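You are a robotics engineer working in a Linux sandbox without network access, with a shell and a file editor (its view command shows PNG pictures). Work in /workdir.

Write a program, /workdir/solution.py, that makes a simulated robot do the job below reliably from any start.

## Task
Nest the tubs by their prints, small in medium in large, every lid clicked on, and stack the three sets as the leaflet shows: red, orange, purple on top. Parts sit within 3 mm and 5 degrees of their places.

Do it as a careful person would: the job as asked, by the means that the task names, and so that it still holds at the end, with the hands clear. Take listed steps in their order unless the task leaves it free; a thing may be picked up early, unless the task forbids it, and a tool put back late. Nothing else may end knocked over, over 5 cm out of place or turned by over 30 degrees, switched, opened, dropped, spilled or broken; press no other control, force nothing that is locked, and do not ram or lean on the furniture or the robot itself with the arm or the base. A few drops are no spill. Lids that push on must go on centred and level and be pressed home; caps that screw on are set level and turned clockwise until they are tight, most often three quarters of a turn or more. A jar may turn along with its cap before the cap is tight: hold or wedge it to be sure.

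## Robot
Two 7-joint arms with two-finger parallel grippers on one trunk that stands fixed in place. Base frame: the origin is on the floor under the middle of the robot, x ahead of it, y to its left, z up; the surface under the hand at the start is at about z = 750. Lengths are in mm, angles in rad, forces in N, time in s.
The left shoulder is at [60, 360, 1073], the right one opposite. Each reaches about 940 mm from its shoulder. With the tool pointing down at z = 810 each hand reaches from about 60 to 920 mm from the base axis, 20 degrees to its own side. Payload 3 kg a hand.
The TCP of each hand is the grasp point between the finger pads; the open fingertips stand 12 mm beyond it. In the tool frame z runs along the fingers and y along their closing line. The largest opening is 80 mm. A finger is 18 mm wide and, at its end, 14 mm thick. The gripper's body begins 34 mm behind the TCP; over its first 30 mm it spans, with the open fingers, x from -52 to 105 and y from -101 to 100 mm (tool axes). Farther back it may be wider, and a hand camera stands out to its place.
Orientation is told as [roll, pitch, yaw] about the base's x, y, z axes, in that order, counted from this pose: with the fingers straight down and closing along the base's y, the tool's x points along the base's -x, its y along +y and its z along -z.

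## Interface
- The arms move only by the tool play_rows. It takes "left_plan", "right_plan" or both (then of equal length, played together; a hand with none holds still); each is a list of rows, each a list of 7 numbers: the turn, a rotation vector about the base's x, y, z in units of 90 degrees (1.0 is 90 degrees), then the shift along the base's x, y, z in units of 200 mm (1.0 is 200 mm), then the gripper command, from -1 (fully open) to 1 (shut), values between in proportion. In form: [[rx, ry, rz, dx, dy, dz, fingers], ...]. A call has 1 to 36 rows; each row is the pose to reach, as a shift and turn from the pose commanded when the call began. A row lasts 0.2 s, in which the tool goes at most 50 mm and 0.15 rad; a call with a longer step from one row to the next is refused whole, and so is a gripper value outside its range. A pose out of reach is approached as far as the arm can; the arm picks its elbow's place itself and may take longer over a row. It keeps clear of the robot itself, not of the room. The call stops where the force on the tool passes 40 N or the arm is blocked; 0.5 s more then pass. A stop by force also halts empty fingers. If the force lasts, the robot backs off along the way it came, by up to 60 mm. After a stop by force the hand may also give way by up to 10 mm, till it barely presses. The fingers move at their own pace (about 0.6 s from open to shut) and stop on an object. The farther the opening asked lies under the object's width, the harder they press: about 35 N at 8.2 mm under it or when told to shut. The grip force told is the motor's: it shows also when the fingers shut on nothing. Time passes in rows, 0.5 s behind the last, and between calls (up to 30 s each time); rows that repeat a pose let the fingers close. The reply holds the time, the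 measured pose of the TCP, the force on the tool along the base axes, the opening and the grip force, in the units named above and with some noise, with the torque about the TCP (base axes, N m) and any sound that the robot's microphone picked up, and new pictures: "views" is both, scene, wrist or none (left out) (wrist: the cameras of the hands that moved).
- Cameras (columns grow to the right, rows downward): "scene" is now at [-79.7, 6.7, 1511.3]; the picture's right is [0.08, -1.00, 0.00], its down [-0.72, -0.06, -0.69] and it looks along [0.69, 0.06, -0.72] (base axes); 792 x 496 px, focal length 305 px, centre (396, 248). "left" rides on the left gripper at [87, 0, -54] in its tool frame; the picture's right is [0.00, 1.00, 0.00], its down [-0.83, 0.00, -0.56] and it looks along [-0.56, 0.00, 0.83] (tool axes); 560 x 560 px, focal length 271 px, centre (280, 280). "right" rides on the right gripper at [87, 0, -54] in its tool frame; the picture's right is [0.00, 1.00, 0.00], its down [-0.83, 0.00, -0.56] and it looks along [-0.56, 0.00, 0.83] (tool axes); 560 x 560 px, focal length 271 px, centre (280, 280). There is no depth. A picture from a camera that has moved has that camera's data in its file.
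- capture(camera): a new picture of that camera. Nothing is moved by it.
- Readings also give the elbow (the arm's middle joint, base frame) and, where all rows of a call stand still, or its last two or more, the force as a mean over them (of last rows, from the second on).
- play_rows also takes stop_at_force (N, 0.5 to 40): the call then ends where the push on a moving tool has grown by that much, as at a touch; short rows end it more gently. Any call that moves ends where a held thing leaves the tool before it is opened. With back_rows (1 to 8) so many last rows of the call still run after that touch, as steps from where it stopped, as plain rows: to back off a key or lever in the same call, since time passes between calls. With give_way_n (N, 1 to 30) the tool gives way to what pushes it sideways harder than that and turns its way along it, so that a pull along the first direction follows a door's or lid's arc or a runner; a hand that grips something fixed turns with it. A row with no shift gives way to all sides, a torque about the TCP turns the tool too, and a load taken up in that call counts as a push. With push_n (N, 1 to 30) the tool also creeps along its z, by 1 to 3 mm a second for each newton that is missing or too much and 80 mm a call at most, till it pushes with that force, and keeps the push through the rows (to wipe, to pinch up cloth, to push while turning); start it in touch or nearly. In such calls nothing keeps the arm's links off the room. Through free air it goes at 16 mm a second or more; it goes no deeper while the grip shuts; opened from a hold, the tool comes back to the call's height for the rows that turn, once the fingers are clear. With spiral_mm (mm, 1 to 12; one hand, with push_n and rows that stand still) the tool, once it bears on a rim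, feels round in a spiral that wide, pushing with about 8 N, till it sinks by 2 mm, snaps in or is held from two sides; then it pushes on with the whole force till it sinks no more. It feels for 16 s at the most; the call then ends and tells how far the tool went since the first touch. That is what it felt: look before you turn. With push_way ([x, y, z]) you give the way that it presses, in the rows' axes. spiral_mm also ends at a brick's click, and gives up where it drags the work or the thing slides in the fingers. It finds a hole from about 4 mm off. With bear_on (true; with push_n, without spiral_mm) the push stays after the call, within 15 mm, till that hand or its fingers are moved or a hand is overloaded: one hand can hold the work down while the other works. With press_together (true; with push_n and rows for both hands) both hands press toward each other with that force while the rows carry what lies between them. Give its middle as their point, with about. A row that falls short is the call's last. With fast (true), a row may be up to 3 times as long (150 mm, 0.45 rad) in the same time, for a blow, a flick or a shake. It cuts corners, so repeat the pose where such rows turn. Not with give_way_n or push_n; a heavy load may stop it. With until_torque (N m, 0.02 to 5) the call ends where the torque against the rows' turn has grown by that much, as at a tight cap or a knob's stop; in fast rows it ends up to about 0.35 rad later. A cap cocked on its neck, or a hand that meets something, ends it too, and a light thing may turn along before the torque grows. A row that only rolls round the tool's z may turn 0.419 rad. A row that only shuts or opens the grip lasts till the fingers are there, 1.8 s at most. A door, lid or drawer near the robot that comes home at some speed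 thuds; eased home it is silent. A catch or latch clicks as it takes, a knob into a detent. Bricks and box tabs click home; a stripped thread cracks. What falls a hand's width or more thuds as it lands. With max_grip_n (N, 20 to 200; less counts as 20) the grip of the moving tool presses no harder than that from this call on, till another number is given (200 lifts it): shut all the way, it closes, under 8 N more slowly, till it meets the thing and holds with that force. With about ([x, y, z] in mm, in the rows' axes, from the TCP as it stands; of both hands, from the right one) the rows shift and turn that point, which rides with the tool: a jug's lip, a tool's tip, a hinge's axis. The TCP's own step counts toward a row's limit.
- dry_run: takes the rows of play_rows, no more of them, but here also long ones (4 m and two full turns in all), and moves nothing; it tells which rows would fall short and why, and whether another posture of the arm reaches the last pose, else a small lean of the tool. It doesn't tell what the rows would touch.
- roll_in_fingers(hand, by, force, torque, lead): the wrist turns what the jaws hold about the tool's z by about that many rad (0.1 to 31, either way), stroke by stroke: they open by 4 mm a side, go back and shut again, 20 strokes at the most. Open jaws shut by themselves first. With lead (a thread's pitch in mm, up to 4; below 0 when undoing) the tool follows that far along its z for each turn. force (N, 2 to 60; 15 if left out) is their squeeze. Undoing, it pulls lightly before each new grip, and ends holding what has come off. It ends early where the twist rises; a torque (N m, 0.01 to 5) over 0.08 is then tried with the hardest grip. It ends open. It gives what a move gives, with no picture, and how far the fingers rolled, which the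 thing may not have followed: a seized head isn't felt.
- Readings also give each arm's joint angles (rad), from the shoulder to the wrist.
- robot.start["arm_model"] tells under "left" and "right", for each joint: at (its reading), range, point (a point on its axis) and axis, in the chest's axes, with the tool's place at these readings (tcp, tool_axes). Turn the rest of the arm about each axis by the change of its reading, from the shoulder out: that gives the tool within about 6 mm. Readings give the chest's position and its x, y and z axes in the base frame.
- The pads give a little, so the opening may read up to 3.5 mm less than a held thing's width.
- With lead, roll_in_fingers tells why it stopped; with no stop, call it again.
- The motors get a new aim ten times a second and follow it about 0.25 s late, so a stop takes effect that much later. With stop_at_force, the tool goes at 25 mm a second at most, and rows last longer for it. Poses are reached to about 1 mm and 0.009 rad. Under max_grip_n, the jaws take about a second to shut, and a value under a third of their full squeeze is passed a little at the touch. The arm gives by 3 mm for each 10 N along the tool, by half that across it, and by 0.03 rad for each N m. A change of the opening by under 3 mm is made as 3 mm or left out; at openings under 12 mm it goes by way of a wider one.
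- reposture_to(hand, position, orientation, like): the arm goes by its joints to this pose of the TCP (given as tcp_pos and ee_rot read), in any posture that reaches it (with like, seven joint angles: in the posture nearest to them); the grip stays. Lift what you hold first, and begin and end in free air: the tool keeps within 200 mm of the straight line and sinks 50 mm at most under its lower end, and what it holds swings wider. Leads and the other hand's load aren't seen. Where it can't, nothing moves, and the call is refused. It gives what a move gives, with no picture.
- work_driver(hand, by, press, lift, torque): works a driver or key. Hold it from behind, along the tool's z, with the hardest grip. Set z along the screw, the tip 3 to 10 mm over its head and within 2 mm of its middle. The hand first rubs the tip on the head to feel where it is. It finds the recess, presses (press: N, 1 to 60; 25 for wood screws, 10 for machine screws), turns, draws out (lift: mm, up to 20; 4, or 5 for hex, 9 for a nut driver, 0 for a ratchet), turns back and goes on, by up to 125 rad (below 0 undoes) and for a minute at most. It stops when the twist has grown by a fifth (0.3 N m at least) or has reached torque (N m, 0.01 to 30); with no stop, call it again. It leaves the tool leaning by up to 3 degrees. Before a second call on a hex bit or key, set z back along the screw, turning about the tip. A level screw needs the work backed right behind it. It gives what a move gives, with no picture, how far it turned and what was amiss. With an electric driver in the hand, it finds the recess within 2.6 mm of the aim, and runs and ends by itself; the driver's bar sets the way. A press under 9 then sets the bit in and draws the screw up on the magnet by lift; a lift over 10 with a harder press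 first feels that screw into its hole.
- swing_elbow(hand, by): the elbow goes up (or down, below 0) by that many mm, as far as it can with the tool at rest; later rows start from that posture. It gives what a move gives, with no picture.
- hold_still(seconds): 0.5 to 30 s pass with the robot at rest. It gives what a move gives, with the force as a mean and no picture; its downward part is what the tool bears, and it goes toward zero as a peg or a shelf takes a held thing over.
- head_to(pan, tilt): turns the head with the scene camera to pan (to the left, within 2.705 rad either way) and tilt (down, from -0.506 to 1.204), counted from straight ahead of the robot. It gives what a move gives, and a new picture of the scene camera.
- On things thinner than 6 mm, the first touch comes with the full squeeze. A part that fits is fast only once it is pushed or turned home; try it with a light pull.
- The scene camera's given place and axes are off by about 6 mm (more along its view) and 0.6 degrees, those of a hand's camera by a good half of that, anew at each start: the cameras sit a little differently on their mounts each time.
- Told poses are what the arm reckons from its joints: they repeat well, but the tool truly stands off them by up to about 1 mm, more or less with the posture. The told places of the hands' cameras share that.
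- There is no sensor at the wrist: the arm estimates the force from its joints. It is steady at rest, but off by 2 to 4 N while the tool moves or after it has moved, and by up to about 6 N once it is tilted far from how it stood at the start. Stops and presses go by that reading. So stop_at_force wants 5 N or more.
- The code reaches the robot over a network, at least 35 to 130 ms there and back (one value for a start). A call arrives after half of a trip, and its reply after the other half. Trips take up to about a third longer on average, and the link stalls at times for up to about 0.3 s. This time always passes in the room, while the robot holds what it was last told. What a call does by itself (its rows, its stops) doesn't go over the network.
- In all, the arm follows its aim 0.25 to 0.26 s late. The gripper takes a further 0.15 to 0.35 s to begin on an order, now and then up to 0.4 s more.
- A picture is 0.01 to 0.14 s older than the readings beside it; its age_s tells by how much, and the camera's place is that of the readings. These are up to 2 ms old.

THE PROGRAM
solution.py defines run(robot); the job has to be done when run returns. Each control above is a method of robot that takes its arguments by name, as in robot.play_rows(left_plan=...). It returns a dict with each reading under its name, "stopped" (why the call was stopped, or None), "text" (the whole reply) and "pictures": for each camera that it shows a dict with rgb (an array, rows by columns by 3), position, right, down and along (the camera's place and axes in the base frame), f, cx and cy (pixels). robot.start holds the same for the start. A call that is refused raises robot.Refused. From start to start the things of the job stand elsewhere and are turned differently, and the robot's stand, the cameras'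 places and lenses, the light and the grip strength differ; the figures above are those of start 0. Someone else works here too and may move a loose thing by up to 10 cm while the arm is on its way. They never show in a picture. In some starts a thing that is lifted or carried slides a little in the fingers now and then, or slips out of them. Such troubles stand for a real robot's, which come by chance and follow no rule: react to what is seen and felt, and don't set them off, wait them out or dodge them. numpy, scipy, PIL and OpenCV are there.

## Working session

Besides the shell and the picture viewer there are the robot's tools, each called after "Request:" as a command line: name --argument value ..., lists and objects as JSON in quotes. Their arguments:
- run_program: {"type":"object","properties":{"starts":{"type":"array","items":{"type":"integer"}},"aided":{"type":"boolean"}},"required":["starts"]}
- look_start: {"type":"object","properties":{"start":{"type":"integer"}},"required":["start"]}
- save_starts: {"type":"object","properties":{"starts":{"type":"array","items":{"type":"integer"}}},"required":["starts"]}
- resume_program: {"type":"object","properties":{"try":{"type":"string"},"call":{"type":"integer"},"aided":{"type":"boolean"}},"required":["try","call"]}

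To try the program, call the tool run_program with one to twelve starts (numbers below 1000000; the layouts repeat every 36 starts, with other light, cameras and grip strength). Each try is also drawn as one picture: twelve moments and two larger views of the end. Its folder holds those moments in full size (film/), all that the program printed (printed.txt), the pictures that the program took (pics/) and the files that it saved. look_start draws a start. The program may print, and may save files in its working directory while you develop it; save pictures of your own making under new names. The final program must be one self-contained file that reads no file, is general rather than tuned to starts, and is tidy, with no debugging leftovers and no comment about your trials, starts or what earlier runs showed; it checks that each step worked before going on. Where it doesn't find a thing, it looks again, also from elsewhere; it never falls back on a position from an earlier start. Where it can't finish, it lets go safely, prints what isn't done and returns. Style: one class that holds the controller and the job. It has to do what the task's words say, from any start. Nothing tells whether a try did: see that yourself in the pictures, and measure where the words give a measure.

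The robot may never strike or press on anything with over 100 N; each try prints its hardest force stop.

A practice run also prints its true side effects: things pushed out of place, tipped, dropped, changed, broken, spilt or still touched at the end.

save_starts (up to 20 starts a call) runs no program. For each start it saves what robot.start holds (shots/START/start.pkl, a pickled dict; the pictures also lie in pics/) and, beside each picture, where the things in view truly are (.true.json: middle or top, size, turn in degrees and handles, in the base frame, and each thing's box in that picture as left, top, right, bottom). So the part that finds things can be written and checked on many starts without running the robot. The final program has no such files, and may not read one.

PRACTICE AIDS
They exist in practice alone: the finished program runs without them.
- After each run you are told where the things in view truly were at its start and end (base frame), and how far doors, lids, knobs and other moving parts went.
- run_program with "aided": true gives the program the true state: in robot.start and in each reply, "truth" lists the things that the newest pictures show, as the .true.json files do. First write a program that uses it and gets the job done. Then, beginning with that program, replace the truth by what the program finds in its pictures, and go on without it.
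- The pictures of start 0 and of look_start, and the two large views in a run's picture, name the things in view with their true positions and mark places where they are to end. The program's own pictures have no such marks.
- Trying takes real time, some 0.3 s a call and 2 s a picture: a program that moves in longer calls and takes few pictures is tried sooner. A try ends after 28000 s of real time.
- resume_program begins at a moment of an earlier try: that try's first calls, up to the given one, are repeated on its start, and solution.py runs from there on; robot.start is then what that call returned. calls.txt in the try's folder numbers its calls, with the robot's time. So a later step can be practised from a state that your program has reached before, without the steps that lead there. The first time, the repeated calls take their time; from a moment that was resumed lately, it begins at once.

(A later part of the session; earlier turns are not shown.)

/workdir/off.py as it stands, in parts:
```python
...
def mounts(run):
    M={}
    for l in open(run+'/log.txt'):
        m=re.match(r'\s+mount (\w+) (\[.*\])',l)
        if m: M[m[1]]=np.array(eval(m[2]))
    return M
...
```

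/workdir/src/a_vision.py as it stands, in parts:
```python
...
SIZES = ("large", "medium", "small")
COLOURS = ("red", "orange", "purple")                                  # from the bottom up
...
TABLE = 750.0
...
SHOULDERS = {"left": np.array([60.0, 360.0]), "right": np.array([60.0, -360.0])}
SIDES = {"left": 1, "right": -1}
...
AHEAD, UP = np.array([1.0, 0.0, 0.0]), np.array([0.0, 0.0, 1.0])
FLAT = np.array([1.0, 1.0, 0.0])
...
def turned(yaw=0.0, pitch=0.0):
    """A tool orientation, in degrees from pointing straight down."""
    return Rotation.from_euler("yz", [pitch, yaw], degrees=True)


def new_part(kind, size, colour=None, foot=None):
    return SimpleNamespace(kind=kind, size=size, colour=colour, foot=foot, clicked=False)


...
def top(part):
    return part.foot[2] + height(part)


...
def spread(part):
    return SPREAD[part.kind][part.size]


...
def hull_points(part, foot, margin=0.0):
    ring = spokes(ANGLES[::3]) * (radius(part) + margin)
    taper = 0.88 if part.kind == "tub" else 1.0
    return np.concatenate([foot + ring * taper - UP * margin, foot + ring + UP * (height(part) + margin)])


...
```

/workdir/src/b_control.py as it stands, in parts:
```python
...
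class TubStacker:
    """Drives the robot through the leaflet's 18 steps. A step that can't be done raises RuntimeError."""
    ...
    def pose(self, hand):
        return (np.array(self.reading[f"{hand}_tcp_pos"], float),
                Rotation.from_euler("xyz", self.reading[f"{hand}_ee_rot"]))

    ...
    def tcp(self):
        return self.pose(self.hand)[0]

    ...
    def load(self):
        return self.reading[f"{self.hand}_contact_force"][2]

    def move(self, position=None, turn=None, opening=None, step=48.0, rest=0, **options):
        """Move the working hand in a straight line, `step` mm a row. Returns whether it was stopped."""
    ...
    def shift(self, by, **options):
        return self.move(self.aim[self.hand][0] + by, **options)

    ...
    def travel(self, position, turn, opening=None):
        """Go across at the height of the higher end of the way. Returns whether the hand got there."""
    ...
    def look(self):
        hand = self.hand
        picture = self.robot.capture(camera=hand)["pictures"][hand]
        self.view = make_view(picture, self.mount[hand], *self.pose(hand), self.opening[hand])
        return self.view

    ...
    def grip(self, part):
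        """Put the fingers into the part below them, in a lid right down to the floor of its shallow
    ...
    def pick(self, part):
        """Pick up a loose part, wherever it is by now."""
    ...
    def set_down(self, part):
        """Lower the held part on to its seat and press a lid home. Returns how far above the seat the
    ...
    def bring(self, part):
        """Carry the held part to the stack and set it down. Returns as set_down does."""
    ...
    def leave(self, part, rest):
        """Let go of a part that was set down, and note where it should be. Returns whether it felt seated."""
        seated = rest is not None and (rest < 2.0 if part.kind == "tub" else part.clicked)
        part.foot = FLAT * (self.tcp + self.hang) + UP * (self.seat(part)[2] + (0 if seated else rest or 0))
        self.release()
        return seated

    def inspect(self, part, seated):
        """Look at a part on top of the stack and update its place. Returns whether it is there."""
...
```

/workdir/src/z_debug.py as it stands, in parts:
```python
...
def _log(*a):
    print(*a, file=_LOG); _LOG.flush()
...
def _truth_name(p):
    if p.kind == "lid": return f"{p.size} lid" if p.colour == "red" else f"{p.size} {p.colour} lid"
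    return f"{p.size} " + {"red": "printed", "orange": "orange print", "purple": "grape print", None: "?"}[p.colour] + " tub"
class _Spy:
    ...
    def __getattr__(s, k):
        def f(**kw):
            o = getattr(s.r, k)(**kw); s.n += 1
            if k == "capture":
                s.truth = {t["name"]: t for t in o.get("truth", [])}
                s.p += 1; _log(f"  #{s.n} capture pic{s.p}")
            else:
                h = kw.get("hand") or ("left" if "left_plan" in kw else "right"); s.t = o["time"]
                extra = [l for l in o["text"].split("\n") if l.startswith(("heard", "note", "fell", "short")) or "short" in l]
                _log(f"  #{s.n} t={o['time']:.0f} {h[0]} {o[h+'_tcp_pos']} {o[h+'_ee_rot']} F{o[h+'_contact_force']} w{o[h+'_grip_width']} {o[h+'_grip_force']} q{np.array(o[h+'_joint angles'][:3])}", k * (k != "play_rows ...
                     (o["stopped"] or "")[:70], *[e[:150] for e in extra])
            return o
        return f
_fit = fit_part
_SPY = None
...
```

```bash
cd /workdir && ls runs/020_start13 && grep SUM runs/020_start13/log.txt && cat runs/020_start13/printed.txt | tail -20 && grep -n "^add\|t=" runs/020_start13/log.txt | grep -A1 "^[0-9]*:add" | cut -c1-80
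```

```text
calls.txt
film
film.png
log.txt
pics
printed.txt
solution.py
SUM medium red tub left seen rest -0.6  to seat [-0.41  0.39  0.  ] to base [-0.41  0.39] base z 750.2 t 164.7
SUM small red tub left seen rest -1.6  to seat [-1.04 -0.17  0.  ] to base [-1.04 -0.17] base z 750.3 t 191.3
SUM small red lid left seen rest -0.7 clicked to seat [-1.75 -1.14  0.  ] to base [-1.75 -1.14] base z 750.1 t 226.1
SUM small red lid left seen rest 0.0 clicked to seat [-0.62 -0.24  0.  ] to base [-0.62 -0.24] base z 750.0 t 243.0
SUM medium red lid left seen rest -0.6 clicked to seat [-0.93 -0.7   0.  ] to base [-0.93 -0.7 ] base z 750.3 t 274.6
SUM large red lid left seen rest -0.6 clicked to seat [-0.55 -0.56  0.  ] to base [-0.55 -0.56] base z 750.2 t 308.9
SUM large orange tub left seen rest 1.4  to seat [ 0.31 -0.17  0.  ] to base [ 0.04 -0.45] base z 750.2 t 339.7
SUM medium orange tub left seen rest -1.6  to seat [-0.27  0.04  0.  ] to base [-0.25 -0.18] base z 752.1 t 372.0
SUM small orange tub left seen rest -1.5  to seat [-0.9  -0.59 -0.  ] to base [-0.89 -0.82] base z 751.8 t 405.1
SUM small orange lid left seen rest -0.2 clicked to seat [-0.84 -5.11  0.  ] to base [-0.82 -5.33] base z 752.0 t 443.6
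SUM small orange lid left seen rest -0.1 clicked to seat [-0.86 -0.4   0.  ] to base [-0.85 -0.63] base z 751.9 t 460.8
SUM medium orange lid left seen rest -0.4 clicked to seat [-0.7 -1.6  0. ] to base [-0.68 -1.83] base z 752.1 t 502.2
SUM medium orange lid left seen rest 0.0 clicked to seat [-0.14 -0.27  0.  ] to base [-0.12 -0.49] base z 751.9 t 519.5
SUM large orange lid left seen rest -1.1 clicked to seat [-1.58 -0.87  0.  ] to base [-1.57 -1.09] base z 752.1 t 561.5
SUM large purple tub right seen rest 1.1  to seat [-0.23 -0.19  0.  ] to base [-1.02 -0.73] base z 752.1 t 591.8
SUM medium purple tub right seen rest -0.6  to seat [-0.41 -1.17  0.  ] to base [-0.92 -1.54] base z 752.9 t 620.9
SUM medium purple tub right seen rest 0.1  to seat [ 0.15 -1.02  0.  ] to base [-0.36 -1.39] base z 753.1 t 636.0
SUM small purple tub right seen rest -0.3  to seat [-2.01 -0.53 -0.  ] to base [-2.52 -0.9 ] base z 752.9 t 666.7
SUM small purple tub right seen rest -0.2  to seat [-0.01 -0.71  0.  ] to base [-0.52 -1.07] base z 753.1 t 682.9
SUM small purple lid right seen rest 0.6 clicked to seat [-3.2  -1.58  0.  ] to base [-3.71 -1.95] base z 752.9 t 720.9
SUM small purple lid right seen rest -0.1 clicked to seat [-0.96 -1.32  0.  ] to base [-1.47 -1.69] base z 752.9 t 738.4
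SUM small purple lid right seen rest -0.3 clicked to seat [-0.12 -0.64  0.  ] to base [-0.63 -1.01] base z 753.1 t 756.1
SUM medium purple lid right seen rest 0.6 clicked to seat [-1.13 -2.17  0.  ] to base [-1.63 -2.53] base z 753.0 t 794.6
SUM medium purple lid right seen rest 0.0 clicked to seat [-0.45 -0.37  0.  ] to base [-0.96 -0.74] base z 753.1 t 811.6
SUM large purple lid right seen rest 1.0 clicked to seat [-1.15 -0.81  0.  ] to base [-1.66 -1.18] base z 752.4 t 846.9
All three sets are nested, closed and stacked.
calls 684 time 850.7 cpu 25
141:add medium red tub
143:  #96 t=130 r [414.3, 124.4, 1060.5] [-0.002, 0.0, 1.394] F[1.6, -1.0, -0.6]
--
201:add small red tub
205:  #122 t=167 l [581.9, 322.1, 957.3] [0.003, 0.003, 0.002] F[-1.8, 0.3, -0.7
--
259:add small red lid
263:  #146 t=193 l [601.9, 162.7, 958.8] [-0.004, 0.003, -0.002] F[-1.8, 0.2, 0.
--
352:add medium red lid
356:  #191 t=245 l [657.6, 33.3, 957.8] [0.002, 0.004, -1.047] F[-0.5, -0.1, -0.
--
419:add large red lid
423:  #221 t=277 l [729.2, 375.6, 958.6] [-0.003, 0.006, 1.305] F[-1.9, -1.5, -0
--
481:add large orange tub
485:  #250 t=313 l [769.2, 655.5, 960.2] [0.0, 0.005, 0.784] F[-1.4, 0.4, -0.3] 
--
539:add medium orange tub
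543:  #274 t=343 l [684.2, 513.4, 1024.6] [-0.002, 0.002, -0.002] F[-0.2, 0.1, -
--
597:add small orange tub
601:  #298 t=376 l [539.5, 672.0, 1025.5] [-0.007, -0.004, 1.573] F[-1.0, -0.2, 
--
655:add small orange lid
659:  #322 t=408 l [788.1, 512.4, 1025.8] [0.0, 0.002, 0.0] F[-0.4, 0.2, -0.1] w
--
748:add medium orange lid
752:  #367 t=465 l [646.2, 662.9, 1026.0] [-0.005, 0.003, 1.574] F[-0.1, 1.1, -1
--
842:add large orange lid
846:  #413 t=523 l [560.3, 525.3, 1025.7] [0.003, 0.004, -0.005] F[-0.2, 0.3, -1
--
908:add large purple tub
910:  #446 t=562 l [461.1, 75.3, 1059.8] [-0.005, -0.002, -0.002] F[-0.4, -0.4, 
--
968:add medium purple tub
972:  #472 t=594 r [652.8, -103.4, 1091.6] [0.003, 0.002, 0.002] F[0.7, 1.3, -0.
--
1049:add small purple tub
1053:  #508 t=639 r [507.7, -262.8, 1091.7] [0.0, -0.002, -1.573] F[2.3, 1.3, 1.
--
1130:add small purple lid
1134:  #544 t=685 r [755.1, -98.5, 1091.5] [-0.001, 0.002, 0.003] F[2.7, -0.5, -
--
1250:add medium purple lid
1254:  #605 t=759 r [614.4, -249.6, 1092.0] [-0.001, -0.002, -1.312] F[1.0, 1.0,
--
1345:add large purple lid
1349:  #652 t=813 r [528.7, -121.8, 1091.9] [0.004, 0.002, -0.002] F[2.0, -0.1, 
```

```bash
cd /workdir && ls runs/020_start13/pics | tail -8 && sed -n '1225,1420p' runs/020_start13/log.txt | cut -c1-210
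```

```text
715_right.json
715_right.png
718_right.json
718_right.png
721_right.json
721_right.png
736_right.json
736_right.png
  #593 t=743 r [404.7, 73.9, 949.2] [-0.002, 0.004, 0.001] F[1.0, -0.2, 0.2] w16.0 0.1 q[0.72 0.18 0.18]  
  #594 t=745 r [404.9, 74.0, 944.0] [0.0, 0.004, 0.001] F[1.9, -0.3, 1.5] w16.0 0.1 q[0.72 0.19 0.18]  stopped in row 7 (right hand): the force on the tool changed by as muc
  #595 t=746 r [404.9, 74.0, 944.2] [0.0, 0.002, 0.001] F[1.8, -0.4, 0.8] w31.1 0.0 q[0.72 0.19 0.18]  
  #596 t=748 r [405.0, 73.8, 950.6] [0.0, 0.003, 0.001] F[2.5, 0.7, -1.9] w31.1 0.1 q[0.71 0.18 0.19]  
  #597 t=748 r [406.2, 73.9, 950.5] [0.0, 0.003, 0.001] F[1.6, 0.4, -1.2] w31.1 0.0 q[0.71 0.18 0.19]  
set_down small purple lid
  #598 t=750 r [406.2, 74.5, 943.9] [0.0, 0.003, 0.001] F[0.8, -0.7, -0.2] w31.1 0.0 q[0.71 0.19 0.19]  stopped in row 8 (right hand): the force on the tool changed by as muc
  set_down => -0.3000000000000682
leave small purple lid 
  #599 t=751 r [406.2, 74.4, 944.8] [0.0, 0.003, 0.001] F[0.4, -0.9, -1.2] w31.1 0.1 q[0.71 0.19 0.19]  
  #600 t=752 r [406.2, 74.4, 944.8] [0.0, 0.003, 0.001] F[0.4, -1.0, -1.0] w21.1 0.0 q[0.71 0.19 0.19]  
  #601 t=754 r [405.8, 74.9, 967.2] [0.0, 0.003, 0.001] F[1.0, -1.8, -1.2] w21.1 0.1 q[0.71 0.15 0.19]  
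  leave => True
inspect small purple lid 
find_stack large purple tub 
  #602 t=755 r [405.3, 74.8, 1091.9] [0.0, 0.002, 0.001] F[2.4, 0.8, 0.9] w21.1 0.0 q[0.7  0.01 0.2 ]  
  #603 t=756 r [460.3, 74.8, 1091.7] [0.0, 0.003, 0.001] F[1.7, -0.8, 1.7] w21.1 0.1 q[0.66 0.12 0.17]  
  #604 capture pic139
     fit large purple tub from [405.44  74.45 883.86] -> [406.23  74.23 884.08] 1.0 ('TRUE', [406.0, 75.0], [882.0, 954.0], 1)
  find_stack => 
     fit small purple lid from [406.99  74.28 926.58] -> [406.59  73.95 926.75] 1.0 
  inspect => True
SUM small purple lid right seen rest -0.3 clicked to seat [-0.12 -0.64  0.  ] to base [-0.63 -1.01] base z 753.1 t 756.1
  true_up => True
  add => None
add medium purple lid
pick medium purple lid
grasp_turn medium purple lid
  grasp_turn => [  0.   0. -75.]
  #605 t=759 r [614.4, -249.6, 1092.0] [-0.001, -0.002, -1.312] F[1.0, 1.0, 0.0] w40.1 0.1 q[ 0.32  0.04 -0.13]  
  #606 t=760 r [615.0, -249.7, 871.8] [0.0, -0.003, -1.309] F[1.3, 1.5, -0.1] w40.1 0.1 q[ 0.34  0.35 -0.14]  
  #607 capture pic140
     fit medium purple lid from [ 614.92 -249.84  752.5 ] -> [ 613.71 -253.95  755.39] 0.97 
  #608 t=762 r [613.3, -253.7, 810.4] [0.0, -0.003, -1.309] F[1.4, 0.3, 2.6] w40.1 0.0 q[ 0.32  0.48 -0.12]  
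  #609 t=763 r [613.3, -253.8, 786.9] [-0.002, -0.003, -1.309] F[0.9, 1.4, 1.7] w40.1 0.0 q[ 0.31  0.54 -0.11]  
  #610 capture pic141
     fit medium purple lid from [ 613.71 -253.95  755.39] -> [ 614.24 -253.6   755.39] 0.87 
  #611 t=764 r [613.4, -253.7, 778.1] [-0.002, -0.003, -1.309] F[1.0, 0.4, 0.7] w40.1 0.1 q[ 0.31  0.56 -0.11]  
  #612 t=766 r [614.0, -253.7, 772.4] [-0.002, -0.003, -1.309] F[1.7, 0.5, -0.1] w40.1 0.1 q[ 0.31  0.58 -0.11]  stopped in row 8 (right hand): the force on the tool changed by as muc
  #613 t=768 r [614.1, -253.7, 772.5] [0.0, -0.003, -1.309] F[1.7, 0.7, -0.1] w55.3 0.0 q[ 0.31  0.58 -0.11]  
  #614 t=769 r [613.1, -253.8, 800.0] [-0.002, -0.003, -1.309] F[1.8, 0.8, -0.7] w55.3 0.0 q[ 0.32  0.51 -0.12]  
still_held
  #615 capture pic142
     fit medium purple lid from [ 613.1 -253.8  783. ] -> [ 613.45 -253.48  783.1 ] 0.91 
  still_held => True
     hang [  0.35   0.32 -16.9 ]
  pick => None
bring medium purple lid
find_stack large purple tub 
  #616 t=772 r [613.7, -253.4, 1187.5] [0.0, -0.003, -1.309] F[0.7, 1.1, -0.3] w55.1 0.0 q[ 0.35  0.   -0.16]  
  #617 t=774 r [486.0, 73.9, 1187.0] [-0.003, 0.0, 0.007] F[1.2, -0.3, 2.1] w55.3 0.0 q[0.64 0.15 0.17]  
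  #618 capture pic143
     fit large purple tub from [406.23  74.23 884.08] -> [405.13  74.35 883.4 ] 1.0 ('TRUE', [406.0, 75.0], [882.0, 954.0], 1)
  find_stack => 
     fit medium purple tub from [405.79  73.7  886.4 ] -> [405.8   74.09 886.4 ] 1.0 ('TRUE', [407.0, 74.0], [885.0, 944.0], 1)
  #619 t=775 r [406.2, 73.7, 1186.4] [-0.002, -0.002, 0.002] F[3.2, 0.3, 1.1] w55.3 0.0 q[ 0.68 -0.03  0.22]  
  #620 t=777 r [405.3, 74.3, 979.8] [-0.002, 0.0, 0.002] F[2.1, -0.2, 0.8] w55.3 0.1 q[0.67 0.13 0.23]  
still_held
  #621 capture pic144
     fit medium purple lid from [405.3  74.3 962.8] -> [405.75  74.61 962.39] 0.84 
  still_held => True
     hang [  0.45   0.31 -17.41]
set_down medium purple lid
  #622 t=778 r [405.6, 74.0, 960.9] [0.0, 0.0, 0.002] F[-1.0, 0.3, 1.4] w55.3 0.1 q[0.67 0.16 0.23]  
  #623 t=780 r [405.4, 74.3, 956.8] [0.0, 0.0, 0.002] F[0.5, 0.0, 2.4] w55.1 0.1 q[0.67 0.17 0.23]  stopped in row 8 (right hand): the force on the tool changed by as muc
press
  #624 t=781 r [405.5, 74.5, 956.6] [0.0, 0.0, 0.002] F[0.3, -0.5, 5.6] w55.3 0.0 q[0.67 0.17 0.23]  
  #625 t=782 r [405.6, 74.5, 956.3] [0.0, -0.003, 0.002] F[0.9, -1.1, 9.4] w55.1 0.2 q[0.67 0.17 0.23]  
  #626 t=784 r [405.2, 73.9, 956.6] [0.003, -0.004, 0.002] F[1.2, 0.2, 10.6] w55.1 0.0 q[0.67 0.17 0.23]  
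  #627 t=785 r [405.7, 74.1, 953.5] [0.002, -0.004, 0.003] F[0.8, 1.0, 11.5] w55.1 0.2 q[0.67 0.17 0.23]  
  #628 t=786 r [405.8, 74.6, 953.3] [0.003, -0.005, 0.002] F[0.9, -0.1, 15.9] w55.3 0.1 q[0.67 0.17 0.23]  
  #629 t=787 r [405.8, 74.8, 953.0] [0.006, -0.007, 0.002] F[0.8, -0.3, 17.5] w55.3 0.0 q[0.67 0.18 0.23]  
  #630 t=788 r [406.0, 75.1, 952.0] [0.006, -0.008, 0.002] F[0.7, -0.6, 19.7] w55.3 0.1 q[0.67 0.18 0.23]   heard: snap
  #631 t=790 r [404.5, 73.3, 952.9] [0.0, 0.0, 0.002] F[1.4, 1.6, 2.7] w55.3 0.1 q[0.67 0.17 0.23]  
  press => True
  set_down => 0.5863726282951802
  bring => 0.5863726282951802
leave medium purple lid 
  #632 t=790 r [404.5, 73.3, 953.4] [-0.002, 0.0, 0.002] F[1.5, 1.0, 1.2] w55.3 0.0 q[0.67 0.17 0.23]  
  #633 t=791 r [405.0, 73.6, 953.6] [-0.002, 0.0, 0.002] F[1.2, 0.9, 1.5] w45.2 0.0 q[0.67 0.17 0.23]  
  #634 t=792 r [404.8, 73.7, 975.4] [-0.002, 0.0, 0.002] F[1.3, -1.1, -0.3] w45.2 0.0 q[0.67 0.14 0.24]  
  leave => True
true_up medium purple lid 
inspect medium purple lid 
find_stack large purple tub 
  #635 t=794 r [405.0, 73.4, 1091.2] [0.0, 0.0, 0.002] F[1.1, 0.1, 0.4] w45.2 0.0 q[0.65 0.   0.25]  
  #636 t=795 r [459.8, 73.9, 1090.9] [-0.001, 0.003, 0.004] F[1.0, 0.7, -1.0] w45.2 0.0 q[0.62 0.12 0.22]  
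  #637 capture pic145
     fit large purple tub from [405.13  74.35 883.4 ] -> [405.57  74.81 884.  ] 1.0 ('TRUE', [406.0, 75.0], [882.0, 954.0], 1)
  find_stack => 
     fit medium purple lid from [405.39  74.07 935.5 ] -> [405.08  73.03 934.68] 1.0 
  inspect => True
SUM medium purple lid right seen rest 0.6 clicked to seat [-1.13 -2.17  0.  ] to base [-1.63 -2.53] base z 753.0 t 794.6
  #638 t=796 r [404.9, 72.9, 1090.9] [-0.002, -0.002, 0.002] F[1.6, 0.1, 0.0] w40.1 0.1 q[0.65 0.   0.25]  
  #639 t=797 r [404.4, 72.6, 976.7] [-0.002, 0.002, 0.002] F[3.4, 0.0, 0.2] w40.1 0.1 q[0.65 0.13 0.26]  
  #640 t=798 r [404.4, 72.7, 958.6] [-0.002, 0.0, 0.004] F[1.5, 0.7, 0.0] w40.1 0.0 q[0.65 0.16 0.26]  
  #641 t=800 r [405.2, 73.2, 952.9] [0.0, 0.0, 0.002] F[0.2, 0.1, 0.8] w40.1 0.2 q[0.65 0.17 0.25]  stopped in row 8 (right hand): the force on the tool changed by as muc
  #642 t=802 r [405.2, 73.2, 953.0] [0.0, 0.0, 0.004] F[0.2, 0.0, -0.2] w55.3 0.0 q[0.65 0.17 0.25]  
  #643 t=803 r [405.3, 73.1, 960.1] [0.0, 0.0, 0.002] F[-0.2, 0.6, -0.6] w55.3 0.1 q[0.65 0.16 0.26]  
  #644 t=804 r [405.9, 74.2, 959.7] [0.0, 0.0, 0.004] F[-0.4, -0.2, -0.1] w55.3 0.1 q[0.65 0.17 0.26]  
set_down medium purple lid
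  #645 t=806 r [406.1, 75.2, 953.0] [0.0, 0.0, 0.002] F[0.0, 0.0, 1.9] w55.3 0.0 q[0.65 0.18 0.26]  stopped in row 9 (right hand): the force on the tool changed by as muc
  set_down => 1.1368683772161603e-13
leave medium purple lid 
  #646 t=807 r [406.2, 75.2, 953.6] [0.0, 0.0, 0.002] F[0.6, 0.4, 0.0] w55.3 0.1 q[0.65 0.18 0.26]  
  #647 t=808 r [406.2, 75.2, 953.7] [0.0, 0.0, 0.002] F[0.6, 0.4, 0.6] w45.2 0.1 q[0.65 0.18 0.26]  
  #648 t=810 r [405.8, 74.9, 976.1] [0.0, 0.0, 0.002] F[0.9, 1.9, -1.4] w45.2 0.0 q[0.64 0.14 0.26]  
  leave => True
inspect medium purple lid 
find_stack large purple tub 
  #649 t=811 r [406.3, 75.1, 1091.8] [0.0, 0.0, 0.004] F[0.9, 1.0, -0.1] w45.2 0.1 q[0.63 0.01 0.27]  
  #650 t=812 r [460.6, 74.5, 1091.9] [-0.002, 0.003, -0.005] F[1.4, 1.2, -0.3] w45.2 0.3 q[0.6  0.12 0.24]  
  #651 capture pic146
     fit large purple tub from [405.57  74.81 884.  ] -> [405.81  74.95 884.08] 1.0 ('TRUE', [406.0, 75.0], [882.0, 953.0], 1)
  find_stack => 
     fit medium purple lid from [406.34  75.33 935.58] -> [405.99  74.96 934.82] 1.0 
  inspect => True
SUM medium purple lid right seen rest 0.0 clicked to seat [-0.45 -0.37  0.  ] to base [-0.96 -0.74] base z 753.1 t 811.6
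  true_up => True
  add => None
add large purple lid
pick large purple lid
grasp_turn large purple lid
  grasp_turn => [0. 0. 0.]
  #652 t=813 r [528.7, -121.8, 1091.9] [0.004, 0.002, -0.002] F[2.0, -0.1, -0.7] w60.2 0.0 q[ 0.4  -0.08  0.07]  
  #653 t=815 r [528.5, -121.3, 872.6] [0.0, 0.002, -0.003] F[1.7, 1.6, 0.8] w60.2 0.0 q[0.4  0.26 0.07]  
  #654 capture pic147
     fit large purple lid from [ 528.26 -120.77  752.5 ] -> [ 523.8  -120.29  755.07] 1.0 ('TRUE', [524.0, -120.0], [755.0, 764.0], 0)
  #655 t=816 r [522.8, -120.9, 809.0] [0.0, 0.002, -0.003] F[0.6, -0.2, 1.1] w60.2 0.1 q[0.41 0.4  0.06]  
  #656 t=818 r [524.1, -120.2, 786.7] [0.0, 0.002, -0.003] F[1.9, 0.6, 0.3] w60.2 0.1 q[0.41 0.46 0.05]  
  #657 capture pic148
     fit large purple lid from [ 523.8  -120.29  755.07] -> [ 524.17 -120.07  755.07] 1.0 ('TRUE', [524.0, -120.0], [755.0, 764.0], 0)
  #658 t=819 r [524.2, -120.0, 778.4] [0.0, 0.002, -0.003] F[1.9, -1.0, 1.2] w60.2 0.0 q[0.42 0.48 0.05]  
  #659 t=820 r [523.8, -120.4, 772.3] [0.0, 0.002, -0.003] F[1.8, -0.2, 1.2] w60.2 0.1 q[0.42 0.5  0.05]  stopped in row 6 (right hand): the force on the tool changed by as muc
  #660 t=822 r [523.8, -120.4, 772.3] [0.0, 0.002, -0.003] F[1.8, -0.3, 1.2] w75.3 0.0 q[0.42 0.5  0.05]  
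  #661 t=823 r [524.0, -120.5, 800.4] [0.0, 0.002, -0.003] F[2.9, 1.0, -0.3] w75.3 0.0 q[0.41 0.43 0.06]  
still_held
  #662 capture pic149
     fit large purple lid from [ 524.  -120.5  783.4] -> [ 524.9  -120.67  782.8 ] 1.0 ('TRUE', [525.0, -121.0], [783.0, 792.0], 0)
  still_held => True
     hang [  0.9   -0.17 -17.6 ]
  pick => None
bring large purple lid
find_stack large purple tub 
  #663 t=826 r [523.2, -121.1, 1187.2] [0.0, 0.002, -0.003] F[1.3, 1.4, -0.4] w75.3 0.0 q[ 0.38 -0.13  0.09]  
  #664 t=828 r [485.8, 73.8, 1186.9] [0.0, 0.002, -0.003] F[2.0, 0.8, 1.5] w75.3 0.1 q[0.54 0.15 0.28]  
  #665 capture pic150
     fit large purple tub from [405.81  74.95 884.08] -> [406.01  74.42 883.37] 1.0 ('TRUE', [406.0, 75.0], [882.0, 953.0], 1)
  find_stack => 
  #666 t=830 r [406.3, 73.9, 1187.0] [0.0, 0.002, -0.003] F[0.9, 0.2, 0.7] w75.3 0.0 q[ 0.57 -0.03  0.32]  
  #667 t=831 r [407.2, 74.3, 980.0] [0.0, 0.002, -0.003] F[1.8, 1.6, 1.0] w75.3 0.2 q[0.58 0.14 0.33]  
still_held
  #668 capture pic151
     fit large purple lid from [407.2  74.3 963. ] -> [407.93  74.72 962.88] 0.87 ('TRUE', [408.0, 74.0], [963.0, 972.0], 0)
  still_held => True
     hang [  0.73   0.42 -17.12]
set_down large purple lid
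  #669 t=833 r [404.7, 73.8, 969.9] [0.0, 0.002, -0.003] F[2.1, 0.9, 2.3] w75.3 0.1 q[0.58 0.15 0.33]  
  #670 t=835 r [405.0, 74.5, 966.9] [0.007, -0.003, -0.004] F[3.0, 1.0, 0.5] w75.1 0.0 q[0.58 0.15 0.33]  stopped in row 7 (right hand): the force on the tool changed by as muc
press
  #671 t=836 r [404.5, 73.9, 965.8] [0.005, -0.005, -0.003] F[3.0, 1.1, 2.2] w75.3 0.0 q[0.58 0.15 0.33]  
  #672 t=837 r [404.8, 74.3, 965.6] [0.004, 0.0, -0.003] F[1.9, 0.2, 5.6] w75.3 0.0 q[0.58 0.16 0.33]  
  #673 t=838 r [405.2, 74.7, 965.8] [0.002, 0.0, -0.003] F[1.8, -0.7, 9.1] w75.3 0.1 q[0.58 0.16 0.33]  
  #674 t=840 r [405.4, 74.7, 965.6] [0.002, -0.003, -0.004] F[1.5, -0.2, 12.5] w75.3 0.0 q[0.58 0.16 0.33]  
  #675 t=841 r [405.4, 74.5, 961.5] [0.004, -0.001, -0.004] F[2.6, 0.1, 10.9] w75.1 0.0 q[0.58 0.17 0.33]   heard: snap
  #676 t=842 r [404.6, 73.6, 962.0] [0.005, 0.002, -0.003] F[2.7, 0.6, 1.2] w75.3 0.1 q[0.58 0.16 0.33]  
  press => True
  set_down => 1.0068518490938914
  bring => 1.0068518490938914
leave large purple lid 
  #677 t=842 r [404.3, 73.4, 962.6] [0.003, 0.003, -0.003] F[2.2, -0.2, -0.2] w75.3 0.1 q[0.58 0.16 0.33]  
  #678 t=844 r [404.5, 73.4, 963.7] [0.003, 0.003, -0.003] F[1.9, -0.3, 0.3] w64.6 0.0 q[0.58 0.16 0.33]  
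  #679 t=845 r [404.6, 73.5, 985.7] [0.003, 0.003, -0.003] F[1.0, -0.3, 1.4] w64.6 0.1 q[0.57 0.12 0.33]  
  leave => True
true_up large purple lid 
inspect large purple lid 
  #680 t=846 r [404.5, 73.3, 1093.6] [0.003, 0.003, -0.003] F[1.2, 2.7, -1.2] w64.6 0.1 q[0.56 0.   0.34]  
  #681 t=847 r [460.1, 73.0, 1093.1] [-0.005, 0.005, 0.005] F[2.1, 0.4, 0.6] w64.6 0.0 q[0.53 0.12 0.3 ]  
  #682 capture pic152
     fit large purple lid from [405.33  74.02 943.87] -> [405.45  73.99 943.39] 0.97 ('TRUE', [405.0, 74.0], [942.0, 956.0], 1)
  inspect => True
SUM large purple lid right seen rest 1.0 clicked to seat [-1.15 -0.81  0.  ] to base [-1.66 -1.18] base z 752.4 t 846.9
  true_up => True
  add => None
  #683 t=850 r [399.4, -451.2, 1093.0] [-0.002, 0.002, 0.005] F[2.7, -0.3, 0.6] w64.6 0.0 q[ 0.1  -0.67 -0.32]  
  #684 t=851 r [399.0, -451.0, 1060.4] [-0.004, 0.002, 0.004] F[0.4, 0.0, 0.1] w64.6 0.1 q[ 0.1  -0.64 -0.34]  
```

View /workdir/runs/020_start13/film.png

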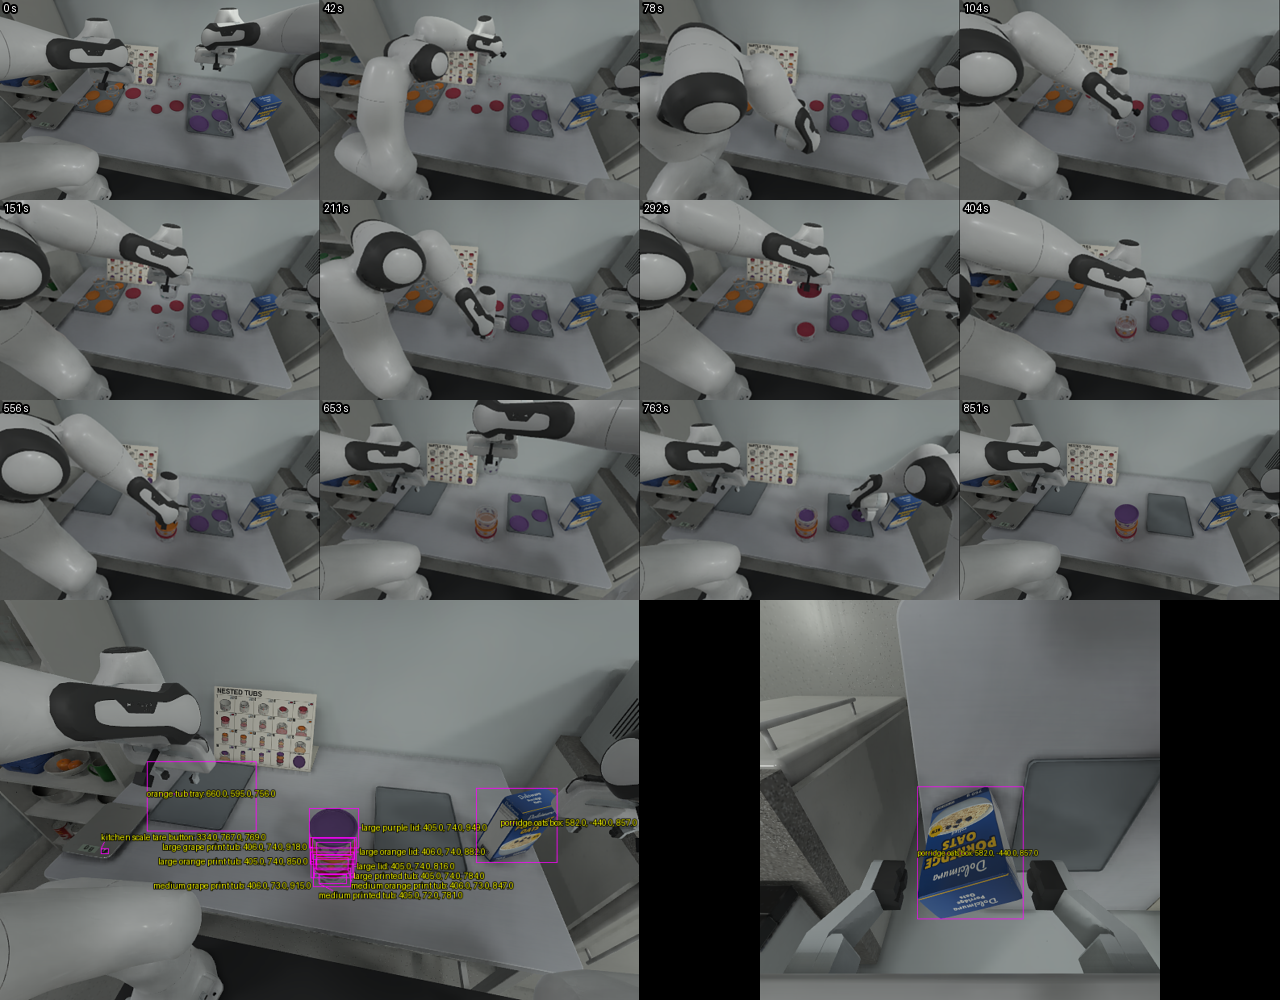

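```bash
cd /workdir && ls runs/020_start13/film; sed -n '481,540p' runs/020_start13/log.txt | cut -c1-200; ls shots | head -50 | tr '\n' ' '
```

```text
00_0s.png
01_42s.png
02_78s.png
03_104s.png
04_151s.png
05_211s.png
06_292s.png
07_404s.png
08_556s.png
09_653s.png
10_763s.png
11_851s.png
add large orange tub
pick large orange tub
grasp_turn large orange tub
  grasp_turn => [ 0.  0. 45.]
  #250 t=313 l [769.2, 655.5, 960.2] [0.0, 0.005, 0.784] F[-1.4, 0.4, -0.3] w65.1 0.2 q[-0.3   0.86 -0.16]  
  #251 t=315 l [769.1, 656.5, 929.9] [-0.002, 0.001, 0.783] F[-1.2, 0.0, 0.0] w65.1 0.0 q[-0.3   0.88 -0.16]  
  #252 capture pic68
     fit large orange tub from [769.14 656.13 752.5 ] -> [766.53 660.4  756.01] 1.0 ('TRUE', [766.0, 661.0], [755.0, 823.0], 0)
  #253 t=316 l [765.8, 661.1, 869.4] [-0.004, 0.001, 0.783] F[-1.2, 0.6, -0.2] w65.1 0.1 q[-0.31  0.95 -0.15]  
  #254 t=317 l [766.1, 659.9, 845.7] [-0.002, 0.001, 0.783] F[-0.3, 0.9, -0.8] w65.1 0.3 q[-0.31  0.98 -0.15]  
  #255 capture pic69
     fit large orange tub from [766.53 660.4  756.01] -> [766.53 660.22 756.01] 1.0 ('TRUE', [766.0, 661.0], [755.0, 823.0], 0)
  #256 t=319 l [766.7, 660.9, 821.1] [-0.002, 0.002, 0.782] F[-1.6, 1.6, -0.1] w65.1 0.0 q[-0.31  1.03 -0.14]  
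  #257 t=321 l [766.7, 661.1, 821.0] [-0.002, 0.002, 0.782] F[-1.4, 1.6, -0.1] w77.9 0.0 q[-0.31  1.03 -0.14]  
  #258 capture pic70
  #259 t=322 l [766.5, 661.0, 848.9] [-0.002, 0.002, 0.784] F[-1.0, -0.4, -1.2] w77.9 0.0 q[-0.31  0.98 -0.15]  
still_held
  #260 capture pic71
     likeness large orange tub 0.5
  still_held => True
     hang [ -0.    -0.   -64.99]
  pick => None
bring large orange tub
find_stack large red lid 
  #261 t=324 l [766.8, 660.8, 1055.0] [-0.002, 0.001, 0.785] F[-1.5, -0.5, -0.5] w77.9 0.0 q[-0.32  0.84 -0.16]  
  #262 t=328 l [487.1, 76.5, 1054.6] [-0.002, 0.006, 0.0] F[-1.0, 0.1, -1.0] w77.9 0.2 q[ 0.3  -0.09  0.28]  
  #263 capture pic72
     fit large red lid from [406.98  74.87 810.73] -> [406.6   75.06 810.04] 1.0 ('TRUE', [407.0, 75.0], [811.0, 820.0], 0)
  find_stack => 
  #264 t=330 l [406.4, 75.4, 1055.3] [-0.002, 0.0, 0.002] F[-0.4, 1.0, -2.3] w77.9 0.1 q[ 0.35 -0.29  0.32]  
  #265 t=331 l [406.3, 74.7, 897.4] [0.0, 0.0, 0.0] F[-0.7, -0.2, -0.4] w77.9 0.0 q[0.33 0.02 0.36]  
still_held
  #266 capture pic73
     likeness large orange tub 0.42
  still_held => True
     hang [ -0.    -0.   -64.99]
set_down large orange tub
  #267 t=332 l [407.3, 75.6, 889.3] [0.0, 0.0, 0.0] F[-1.2, 0.1, -1.3] w77.9 0.1 q[0.33 0.04 0.35]  
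  #268 t=334 l [407.3, 75.2, 882.1] [0.002, 0.0, 0.0] F[-1.4, -0.4, 1.8] w77.9 0.0 q[0.33 0.07 0.35]  stopped in row 8 (left hand): the force on the tool changed by as much
  set_down => 1.37771254977622
  bring => 1.37771254977622
leave large orange tub 
  #269 t=336 l [407.3, 75.2, 882.0] [0.002, 0.0, 0.0] F[-1.5, -0.3, 1.4] w67.8 0.0 q[0.33 0.07 0.35]  
  #270 t=337 l [407.3, 75.1, 904.2] [0.0, 0.0, 0.0] F[-1.1, 0.0, -1.2] w67.8 0.1 q[0.33 0.   0.36]  
  leave => True
true_up large orange tub 
inspect large orange tub 
find_stack large red lid 
  #271 t=338 l [406.9, 75.6, 1023.4] [-0.002, 0.0, 0.002] F[-2.1, -1.1, -1.4] w67.8 0.0 q[ 0.34 -0.25  0.34]  
  #272 t=340 l [460.8, 75.5, 1023.7] [0.0, 0.0, 0.002] F[-1.6, 0.1, -0.1] w67.8 0.0 q[ 0.3  -0.12  0.31]  
  #273 capture pic74
     fit large red lid from [406.57  75.08 810.73] -> [406.42  74.81 810.92] 0.97 ('TRUE', [407.0, 75.0], [811.0, 820.0], 0)
  find_stack => 
     fit large orange tub from [407.18  74.93 815.73] -> [406.63  74.99 817.83] 1.0 ('TRUE', [407.0, 75.0], [816.0, 886.0], 1)
  inspect => True
SUM large orange tub left seen rest 1.4  to seat [ 0.31 -0.17  0.  ] to base [ 0.04 -0.45] base z 750.2 t 339.7
  true_up => True
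  add => None
add medium orange tub
pick medium orange tub
0 1 10 1000 1001 11 12 13 14 15 16 17 18 19 2 20 20002 21 22 23 24 25 26 27 28 29 3 30 31 32 33 34 345678 35 4 5 6 7 8 9 
```

```bash
cd /workdir && ls shots/13/pics && python3 -c "
import json
j=json.load(open('shots/13/pics/000_left.true.json'))
print(type(j)); 
for t in (j if isinstance(j,list) else j.get('things',j))[:20]: print(t)
"; grep -n "mount\|^\[(" runs/020_start13/log.txt | cut -c1-900; sed -n '240,252p' runs/020_start13/calls.txt | cut -c1-200; cat src/x_exp2.py
```

```text
000_left.json
000_left.png
000_left.true.json
000_right.json
000_right.png
000_right.true.json
000_scene.json
000_scene.png
000_scene.true.json
<class 'dict'>
{'name': 'large printed tub', 'centre': [893.0, 80.0, 784.0], 'size': [115.0, 115.0, 68.0], 'yaw': -147.0, 'tilt': 0, 'foot_top_z': [750.0, 818.0], 'box': [158, 372, 195, 427]}
{'name': 'medium printed tub', 'centre': [720.0, 238.0, 778.0], 'size': [96.0, 96.0, 56.0], 'yaw': -90.0, 'tilt': 0, 'foot_top_z': [750.0, 806.0], 'box': [201, 317, 255, 372]}
{'name': 'small printed tub', 'centre': [579.0, 327.0, 772.0], 'size': [73.0, 73.0, 44.0], 'yaw': -88.0, 'tilt': 0, 'foot_top_z': [750.0, 794.0], 'box': [253, 257, 300, 306]}
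{'name': 'large orange print tub', 'centre': [766.0, 661.0, 789.0], 'size': [115.0, 115.0, 68.0], 'yaw': -90.0, 'tilt': 0, 'foot_top_z': [755.0, 823.0], 'box': [413, 333, 491, 396]}
{'name': 'medium orange print tub', 'centre': [681.0, 519.0, 783.0], 'size': [96.0, 96.0, 56.0], 'yaw': -90.0, 'tilt': 0, 'foot_top_z': [755.0, 811.0], 'box': [356, 302, 418, 360]}
{'name': 'small orange print tub', 'centre': [535.0, 679.0, 777.0], 'size': [73.0, 73.0, 44.0], 'yaw': -90.0, 'tilt': 0, 'foot_top_z': [755.0, 799.0], 'box': [477, 232, 548, 286]}
{'name': 'large grape print tub', 'centre': [738.0, -243.0, 789.0], 'size': [115.0, 115.0, 68.0], 'yaw': -89.0, 'tilt': 0, 'foot_top_z': [755.0, 823.0], 'box': [0, 330, 21, 376]}
{'name': 'medium grape print tub', 'centre': [649.0, -103.0, 783.0], 'size': [96.0, 96.0, 56.0], 'yaw': -89.0, 'tilt': 0, 'foot_top_z': [755.0, 811.0], 'box': [0, 289, 65, 349]}
{'name': 'small grape print tub', 'centre': [507.0, -267.0, 777.0], 'size': [73.0, 73.0, 44.0], 'yaw': -89.0, 'tilt': 0, 'foot_top_z': [755.0, 799.0]}
{'name': 'large lid', 'centre': [728.0, 379.0, 755.0], 'size': [121.0, 121.0, 10.0], 'yaw': -90.0, 'tilt': 0, 'foot_top_z': [750.0, 759.0], 'box': [273, 313, 334, 359]}
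{'name': 'medium lid', 'centre': [656.0, 34.0, 755.0], 'size': [102.0, 102.0, 10.0], 'yaw': -90.0, 'tilt': 0, 'foot_top_z': [750.0, 759.0], 'box': [86, 286, 147, 331]}
{'name': 'small lid', 'centre': [598.0, 167.0, 755.0], 'size': [79.0, 79.0, 10.0], 'yaw': -88.0, 'tilt': 0, 'foot_top_z': [750.0, 759.0], 'box': [159, 263, 207, 303]}
{'name': 'large orange lid', 'centre': [556.0, 533.0, 760.0], 'size': [121.0, 121.0, 10.0], 'yaw': -90.0, 'tilt': 0, 'foot_top_z': [755.0, 764.0], 'box': [365, 228, 445, 295]}
{'name': 'medium orange lid', 'centre': [642.0, 669.0, 760.0], 'size': [102.0, 102.0, 10.0], 'yaw': -90.0, 'tilt': 0, 'foot_top_z': [755.0, 764.0], 'box': [437, 280, 500, 327]}
{'name': 'small orange lid', 'centre': [784.0, 517.0, 760.0], 'size': [79.0, 79.0, 10.0], 'yaw': -90.0, 'tilt': 0, 'foot_top_z': [755.0, 764.0], 'box': [349, 343, 388, 371]}
{'name': 'large purple lid', 'centre': [524.0, -120.0, 760.0], 'size': [121.0, 121.0, 10.0], 'yaw': -89.0, 'tilt': 0, 'foot_top_z': [755.0, 764.0], 'box': [0, 220, 33, 281]}
29:[('large red tub', [892.0, 79.0]), ('medium red tub', [721.0, 231.0]), ('small red tub', [582.0, 321.0]), ('small red lid', [602.0, 162.0]), ('medium red lid', [658.0, 33.0]), ('large red lid', [729.0, 375.0]), ('large orange tub', [769.0, 656.0]), ('medium orange tub', [685.0, 514.0]), ('small orange tub', [539.0, 673.0]), ('small orange lid', [788.0, 513.0]), ('medium orange lid', [646.0, 664.0]), ('large orange lid', [560.0, 527.0]), ('large purple tub', [740.0, -238.0]), ('medium purple tub', [653.0, -104.0]), ('small purple tub', [508.0, -262.0]), ('small purple lid', [756.0, -99.0]), ('medium purple lid', [615.0, -250.0]), ('large purple lid', [528.0, -121.0])]
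102:   mount left [0.0025487032521021562, 0.005523790819268015, -0.007831410995533342, 6.780815887864882, -3.2688431092230714, -5.376131393738526]
140:   mount right [0.002692808660862562, -0.0011291370105936949, 0.006156542947929712, -4.211633103636997, -0.8571952526687134, -0.5366976603984065]
240 300.3 s play_rows
241 301.5 s play_rows
242 302.6 s play_rows
243 303.4 s play_rows
244 304.3 s play_rows
245 305.6 s play_rows
246 306.8 s play_rows
247 307.9 s play_rows
248 308.9 s play_rows
249 308.9 s capture
250 313.1 s play_rows
251 314.6 s play_rows
252 314.7 s capture

def run(robot):
    np.set_printoptions(precision=2, suppress=True, linewidth=200)
    r0 = robot.hold_still(seconds=0.5)
    class R:
        def __getattr__(s, k): return getattr(robot, k)
        start = r0
    j = TubStacker(R())
    j.mount["left"] = np.array([0.0016444905266364746, 0.0031249879584436258, -0.010846419999790559, 6.126115282230979, -3.12340989727635, -5.509476502287066])
    lid = new_part("lid", "medium", "red"); j.opening["left"] = spread(lid) + SQUEEZE
    big = new_part("tub", "large", "red", np.array([410, 79, 750.])); med = new_part("tub", "medium", "red", np.array([409, 79, 753.]))
    def look():
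        j.travel(np.array([490, 79, 1053.]), turned())
        v0 = j.look()
        j.move(rest=2)
        v = j.look()
        f, s = fit_part(v, lid, v.tcp - UP * 17, reach=3); hang = f - v.tcp
        for w in (v0, v):
            hide(w, hull_points(lid, w.tcp - UP * 17, 3.0))
            for p in (big, med):
                f, s2 = fit_part(w, p, p.foot); p.foot = at_level(w, p, f, p.foot[2])
            print("  big", big.foot, "med", med.foot, round(s2, 2), "hang", hang, round(s, 2))
        return hang
    for off in ((3.5, 0), (0, -2.5), (-2, 0), (0, 1.5), (1, 0)):
        hang = look()
        goal = med.foot + UP * (56 - 7.5) - hang + np.array([*off, 0])
        print("OFF", off, "goal", goal)
        j.travel(goal + UP * 28, turned())
        j.lower_to(goal + UP * 10)
        j.lower_to(goal + UP * 1.8, step=1.4, force=6)
        start, un = j.tcp, j.load
        print("   touch", j.tcp - goal, j.reading["left_contact_force"], bool(j.reading["stopped"]))
        for _ in range(8):
            if j.tcp[2] < goal[2] + 2.3 or j.load - un > 22: break
            j.shift(0.5 * FLAT * (start - j.tcp) - UP * 1.5, step=1.0)
            print("   press", j.tcp - goal, j.reading["left_contact_force"], "snap" in j.reading["text"])
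        if "snap" in j.reading["text"]: break
        j.move(start * FLAT + UP * (goal[2] + 25), step=5)
    look()
```

```bash
cd /workdir && cat > src/y_resume.py <<'EOF'

def _resume(robot, mounts, loose, base_xy, done, hand, opening):
    global _SPY
    _SPY = _Spy(robot)
    r0 = _SPY.hold_still(seconds=0.5) if False else robot.hold_still(seconds=0.5)
    j = TubStacker(_SPY); j.reading = r0
    j.aim = {h: j.pose(h) for h in SIDES}
    _SPY.start = {"left_joint angles": [0.106, -0.03, 0.042, 2.217, 0.002, 0.956, 0.148], "right_joint angles": [0.34, -0.101, 0.091, 2.306, 0.01, 0.935, 0.424]}
    j.mount = {h: np.array(m) for h, m in mounts.items()}
    j.hand = hand; j.opening[hand] = opening
    for p, (n, xy) in zip(j.steps, loose):
        p.foot = np.array([*xy, 752.5])
    j.loose = list(j.steps)
    corners = [hull_points(part, part.foot)[:, :2] for part in j.loose]
    j.area = ConvexHull(np.vstack(corners + list(SHOULDERS.values()))).equations
    for p in j.steps[:done]:
        p.clicked = p.kind == "lid"
        p.foot = j.seat(p) if j.stack else np.array([*base_xy, TABLE])
        j.loose.remove(p); j.stack.append(p)
    return j
_M020 = {"left": [0.0025487032521021562, 0.005523790819268015, -0.007831410995533342, 6.780815887864882, -3.2688431092230714, -5.376131393738526],
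         "right": [0.002692808660862562, -0.0011291370105936949, 0.006156542947929712, -4.211633103636997, -0.8571952526687134, -0.5366976603984065]}
_L020 = [('large red tub', [892.0, 79.0]), ('medium red tub', [721.0, 231.0]), ('small red tub', [582.0, 321.0]), ('small red lid', [602.0, 162.0]), ('medium red lid', [658.0, 33.0]), ('large red lid', [729.0, 375.0]), ('large orange tub', [769.0, 656.0]), ('medium orange tub', [685.0, 514.0]), ('small orange tub', [539.0, 673.0]), ('small orange lid', [788.0, 513.0]), ('medium orange lid', [646.0, 664.0]), ('large orange lid', [560.0, 527.0]), ('large purple tub', [740.0, -238.0]), ('medium purple tub', [653.0, -104.0]), ('small purple tub', [508.0, -262.0]), ('small purple lid', [756.0, -99.0]), ('medium purple lid', [615.0, -250.0]), ('large purple lid', [528.0, -121.0])]
EOF
python3 - <<'EOF'
import re
s=open('/workdir/src/z_debug.py').read()
s=s.replace('''            return o
        return f
''','''            s.stackline(o)
            return o
        return f
    def stackline(s, o):
        T = {t["name"]: t for t in o.get("truth", [])}
        b = T.get("large printed tub")
        if not b: return
        line = []
        for c in COLOURS:
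            for kind, sizes in (("tub", SIZES), ("lid", SIZES[::-1])):
                for size in sizes:
                    t = T.get(_truth_name(new_part(kind, size, c)))
                    if t and np.hypot(*np.subtract(t["centre"][:2], b["centre"][:2])) < 30:
                        line.append("%s%s%s(%d,%d,%d|%d t%d y%d)" % (c[0], size[0].upper(), kind[0], *t["centre"], t["foot_top_z"][1] - t["foot_top_z"][0], t["tilt"], t["yaw"]))
        line = " ".join(line)
        if line != getattr(s, "last", None): _log("       TRUTH", line)
        s.last = line
''')
s=s.replace('''h = kw.get("hand") or ("left" if "left_plan" in kw else "right")''','''h = kw.get("hand") or ("right" if "right_plan" in kw else "left")''')
open('/workdir/src/z_debug.py','w').write(s)
EOF
cat > src/x_exp3.py <<'EOF'

def run(robot):
    try:
        j = _resume(robot, _M020, _L020, (407, 75), 6, "left", 64.4)
        tub = j.steps[6]
        j.pick(tub); rest = j.bring(tub)
        def cap(n=1, wait=0.7):
            for _ in range(n):
                j.robot.hold_still(seconds=wait); j.look()
        _log("SET DOWN"); cap()
        z0 = j.tcp.copy()
        for _ in range(4):
            j.shift(-UP * 1.5, step=1.0); j.look()
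        _log("ROTATE pressed")
        for yaw in range(4, 33, 4):
            j.move(turn=turned(yaw)); j.look()
        j.move(z0 * FLAT + UP * (j.tcp[2] + 0.3), step=4); j.look()
        j.leave(tub, rest); _log("RELEASED"); cap(6)
        for yaw in (-7.5, -7.5, -7.5, -7.5):
            j.inspect(tub, False)
            seat = j.seat(tub)
            j.travel(tub.foot * FLAT + UP * (top(tub) + 25), turned(), spread(tub) - 14)
            j.grip(tub); j.shift(UP * 7, step=3)
            j.move(seat * FLAT + UP * j.aim[j.hand][0][2], turned(yaw), step=3)
            j.leave(tub, j.set_down(tub)); _log("RELEASED", yaw); cap(4)
        j.inspect(tub, False)
        j.travel(np.array([560., 75, 900]), turned())
        j.move(np.array([520., 75, 830]), turned(0, 25)); j.look()
    except Exception:
        traceback.print_exc(file=sys.stdout)
EOF
cat src/a_vision.py src/b_control.py src/z_debug.py src/y_resume.py src/x_exp3.py > solution.py && python3 -m py_compile solution.py && python3 -c "
from scipy.spatial.transform import Rotation as R
print(R.from_euler('yz',[25,0],degrees=True).apply([0,0,-1]))"
```

```text
[-0.42261826  0.         -0.90630779]
```

```bash
cd /workdir && python3 - <<'EOF'
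s=open('src/x_exp3.py').read()
s=s.replace('''        j.travel(np.array([560., 75, 900]), turned())
        j.move(np.array([520., 75, 830]), turned(0, 25)); j.look()
''','')
open('src/x_exp3.py','w').write(s)
EOF
cat src/a_vision.py src/b_control.py src/z_debug.py src/y_resume.py src/x_exp3.py > solution.py && python3 -m py_compile solution.py
```

```text
(no output)
```

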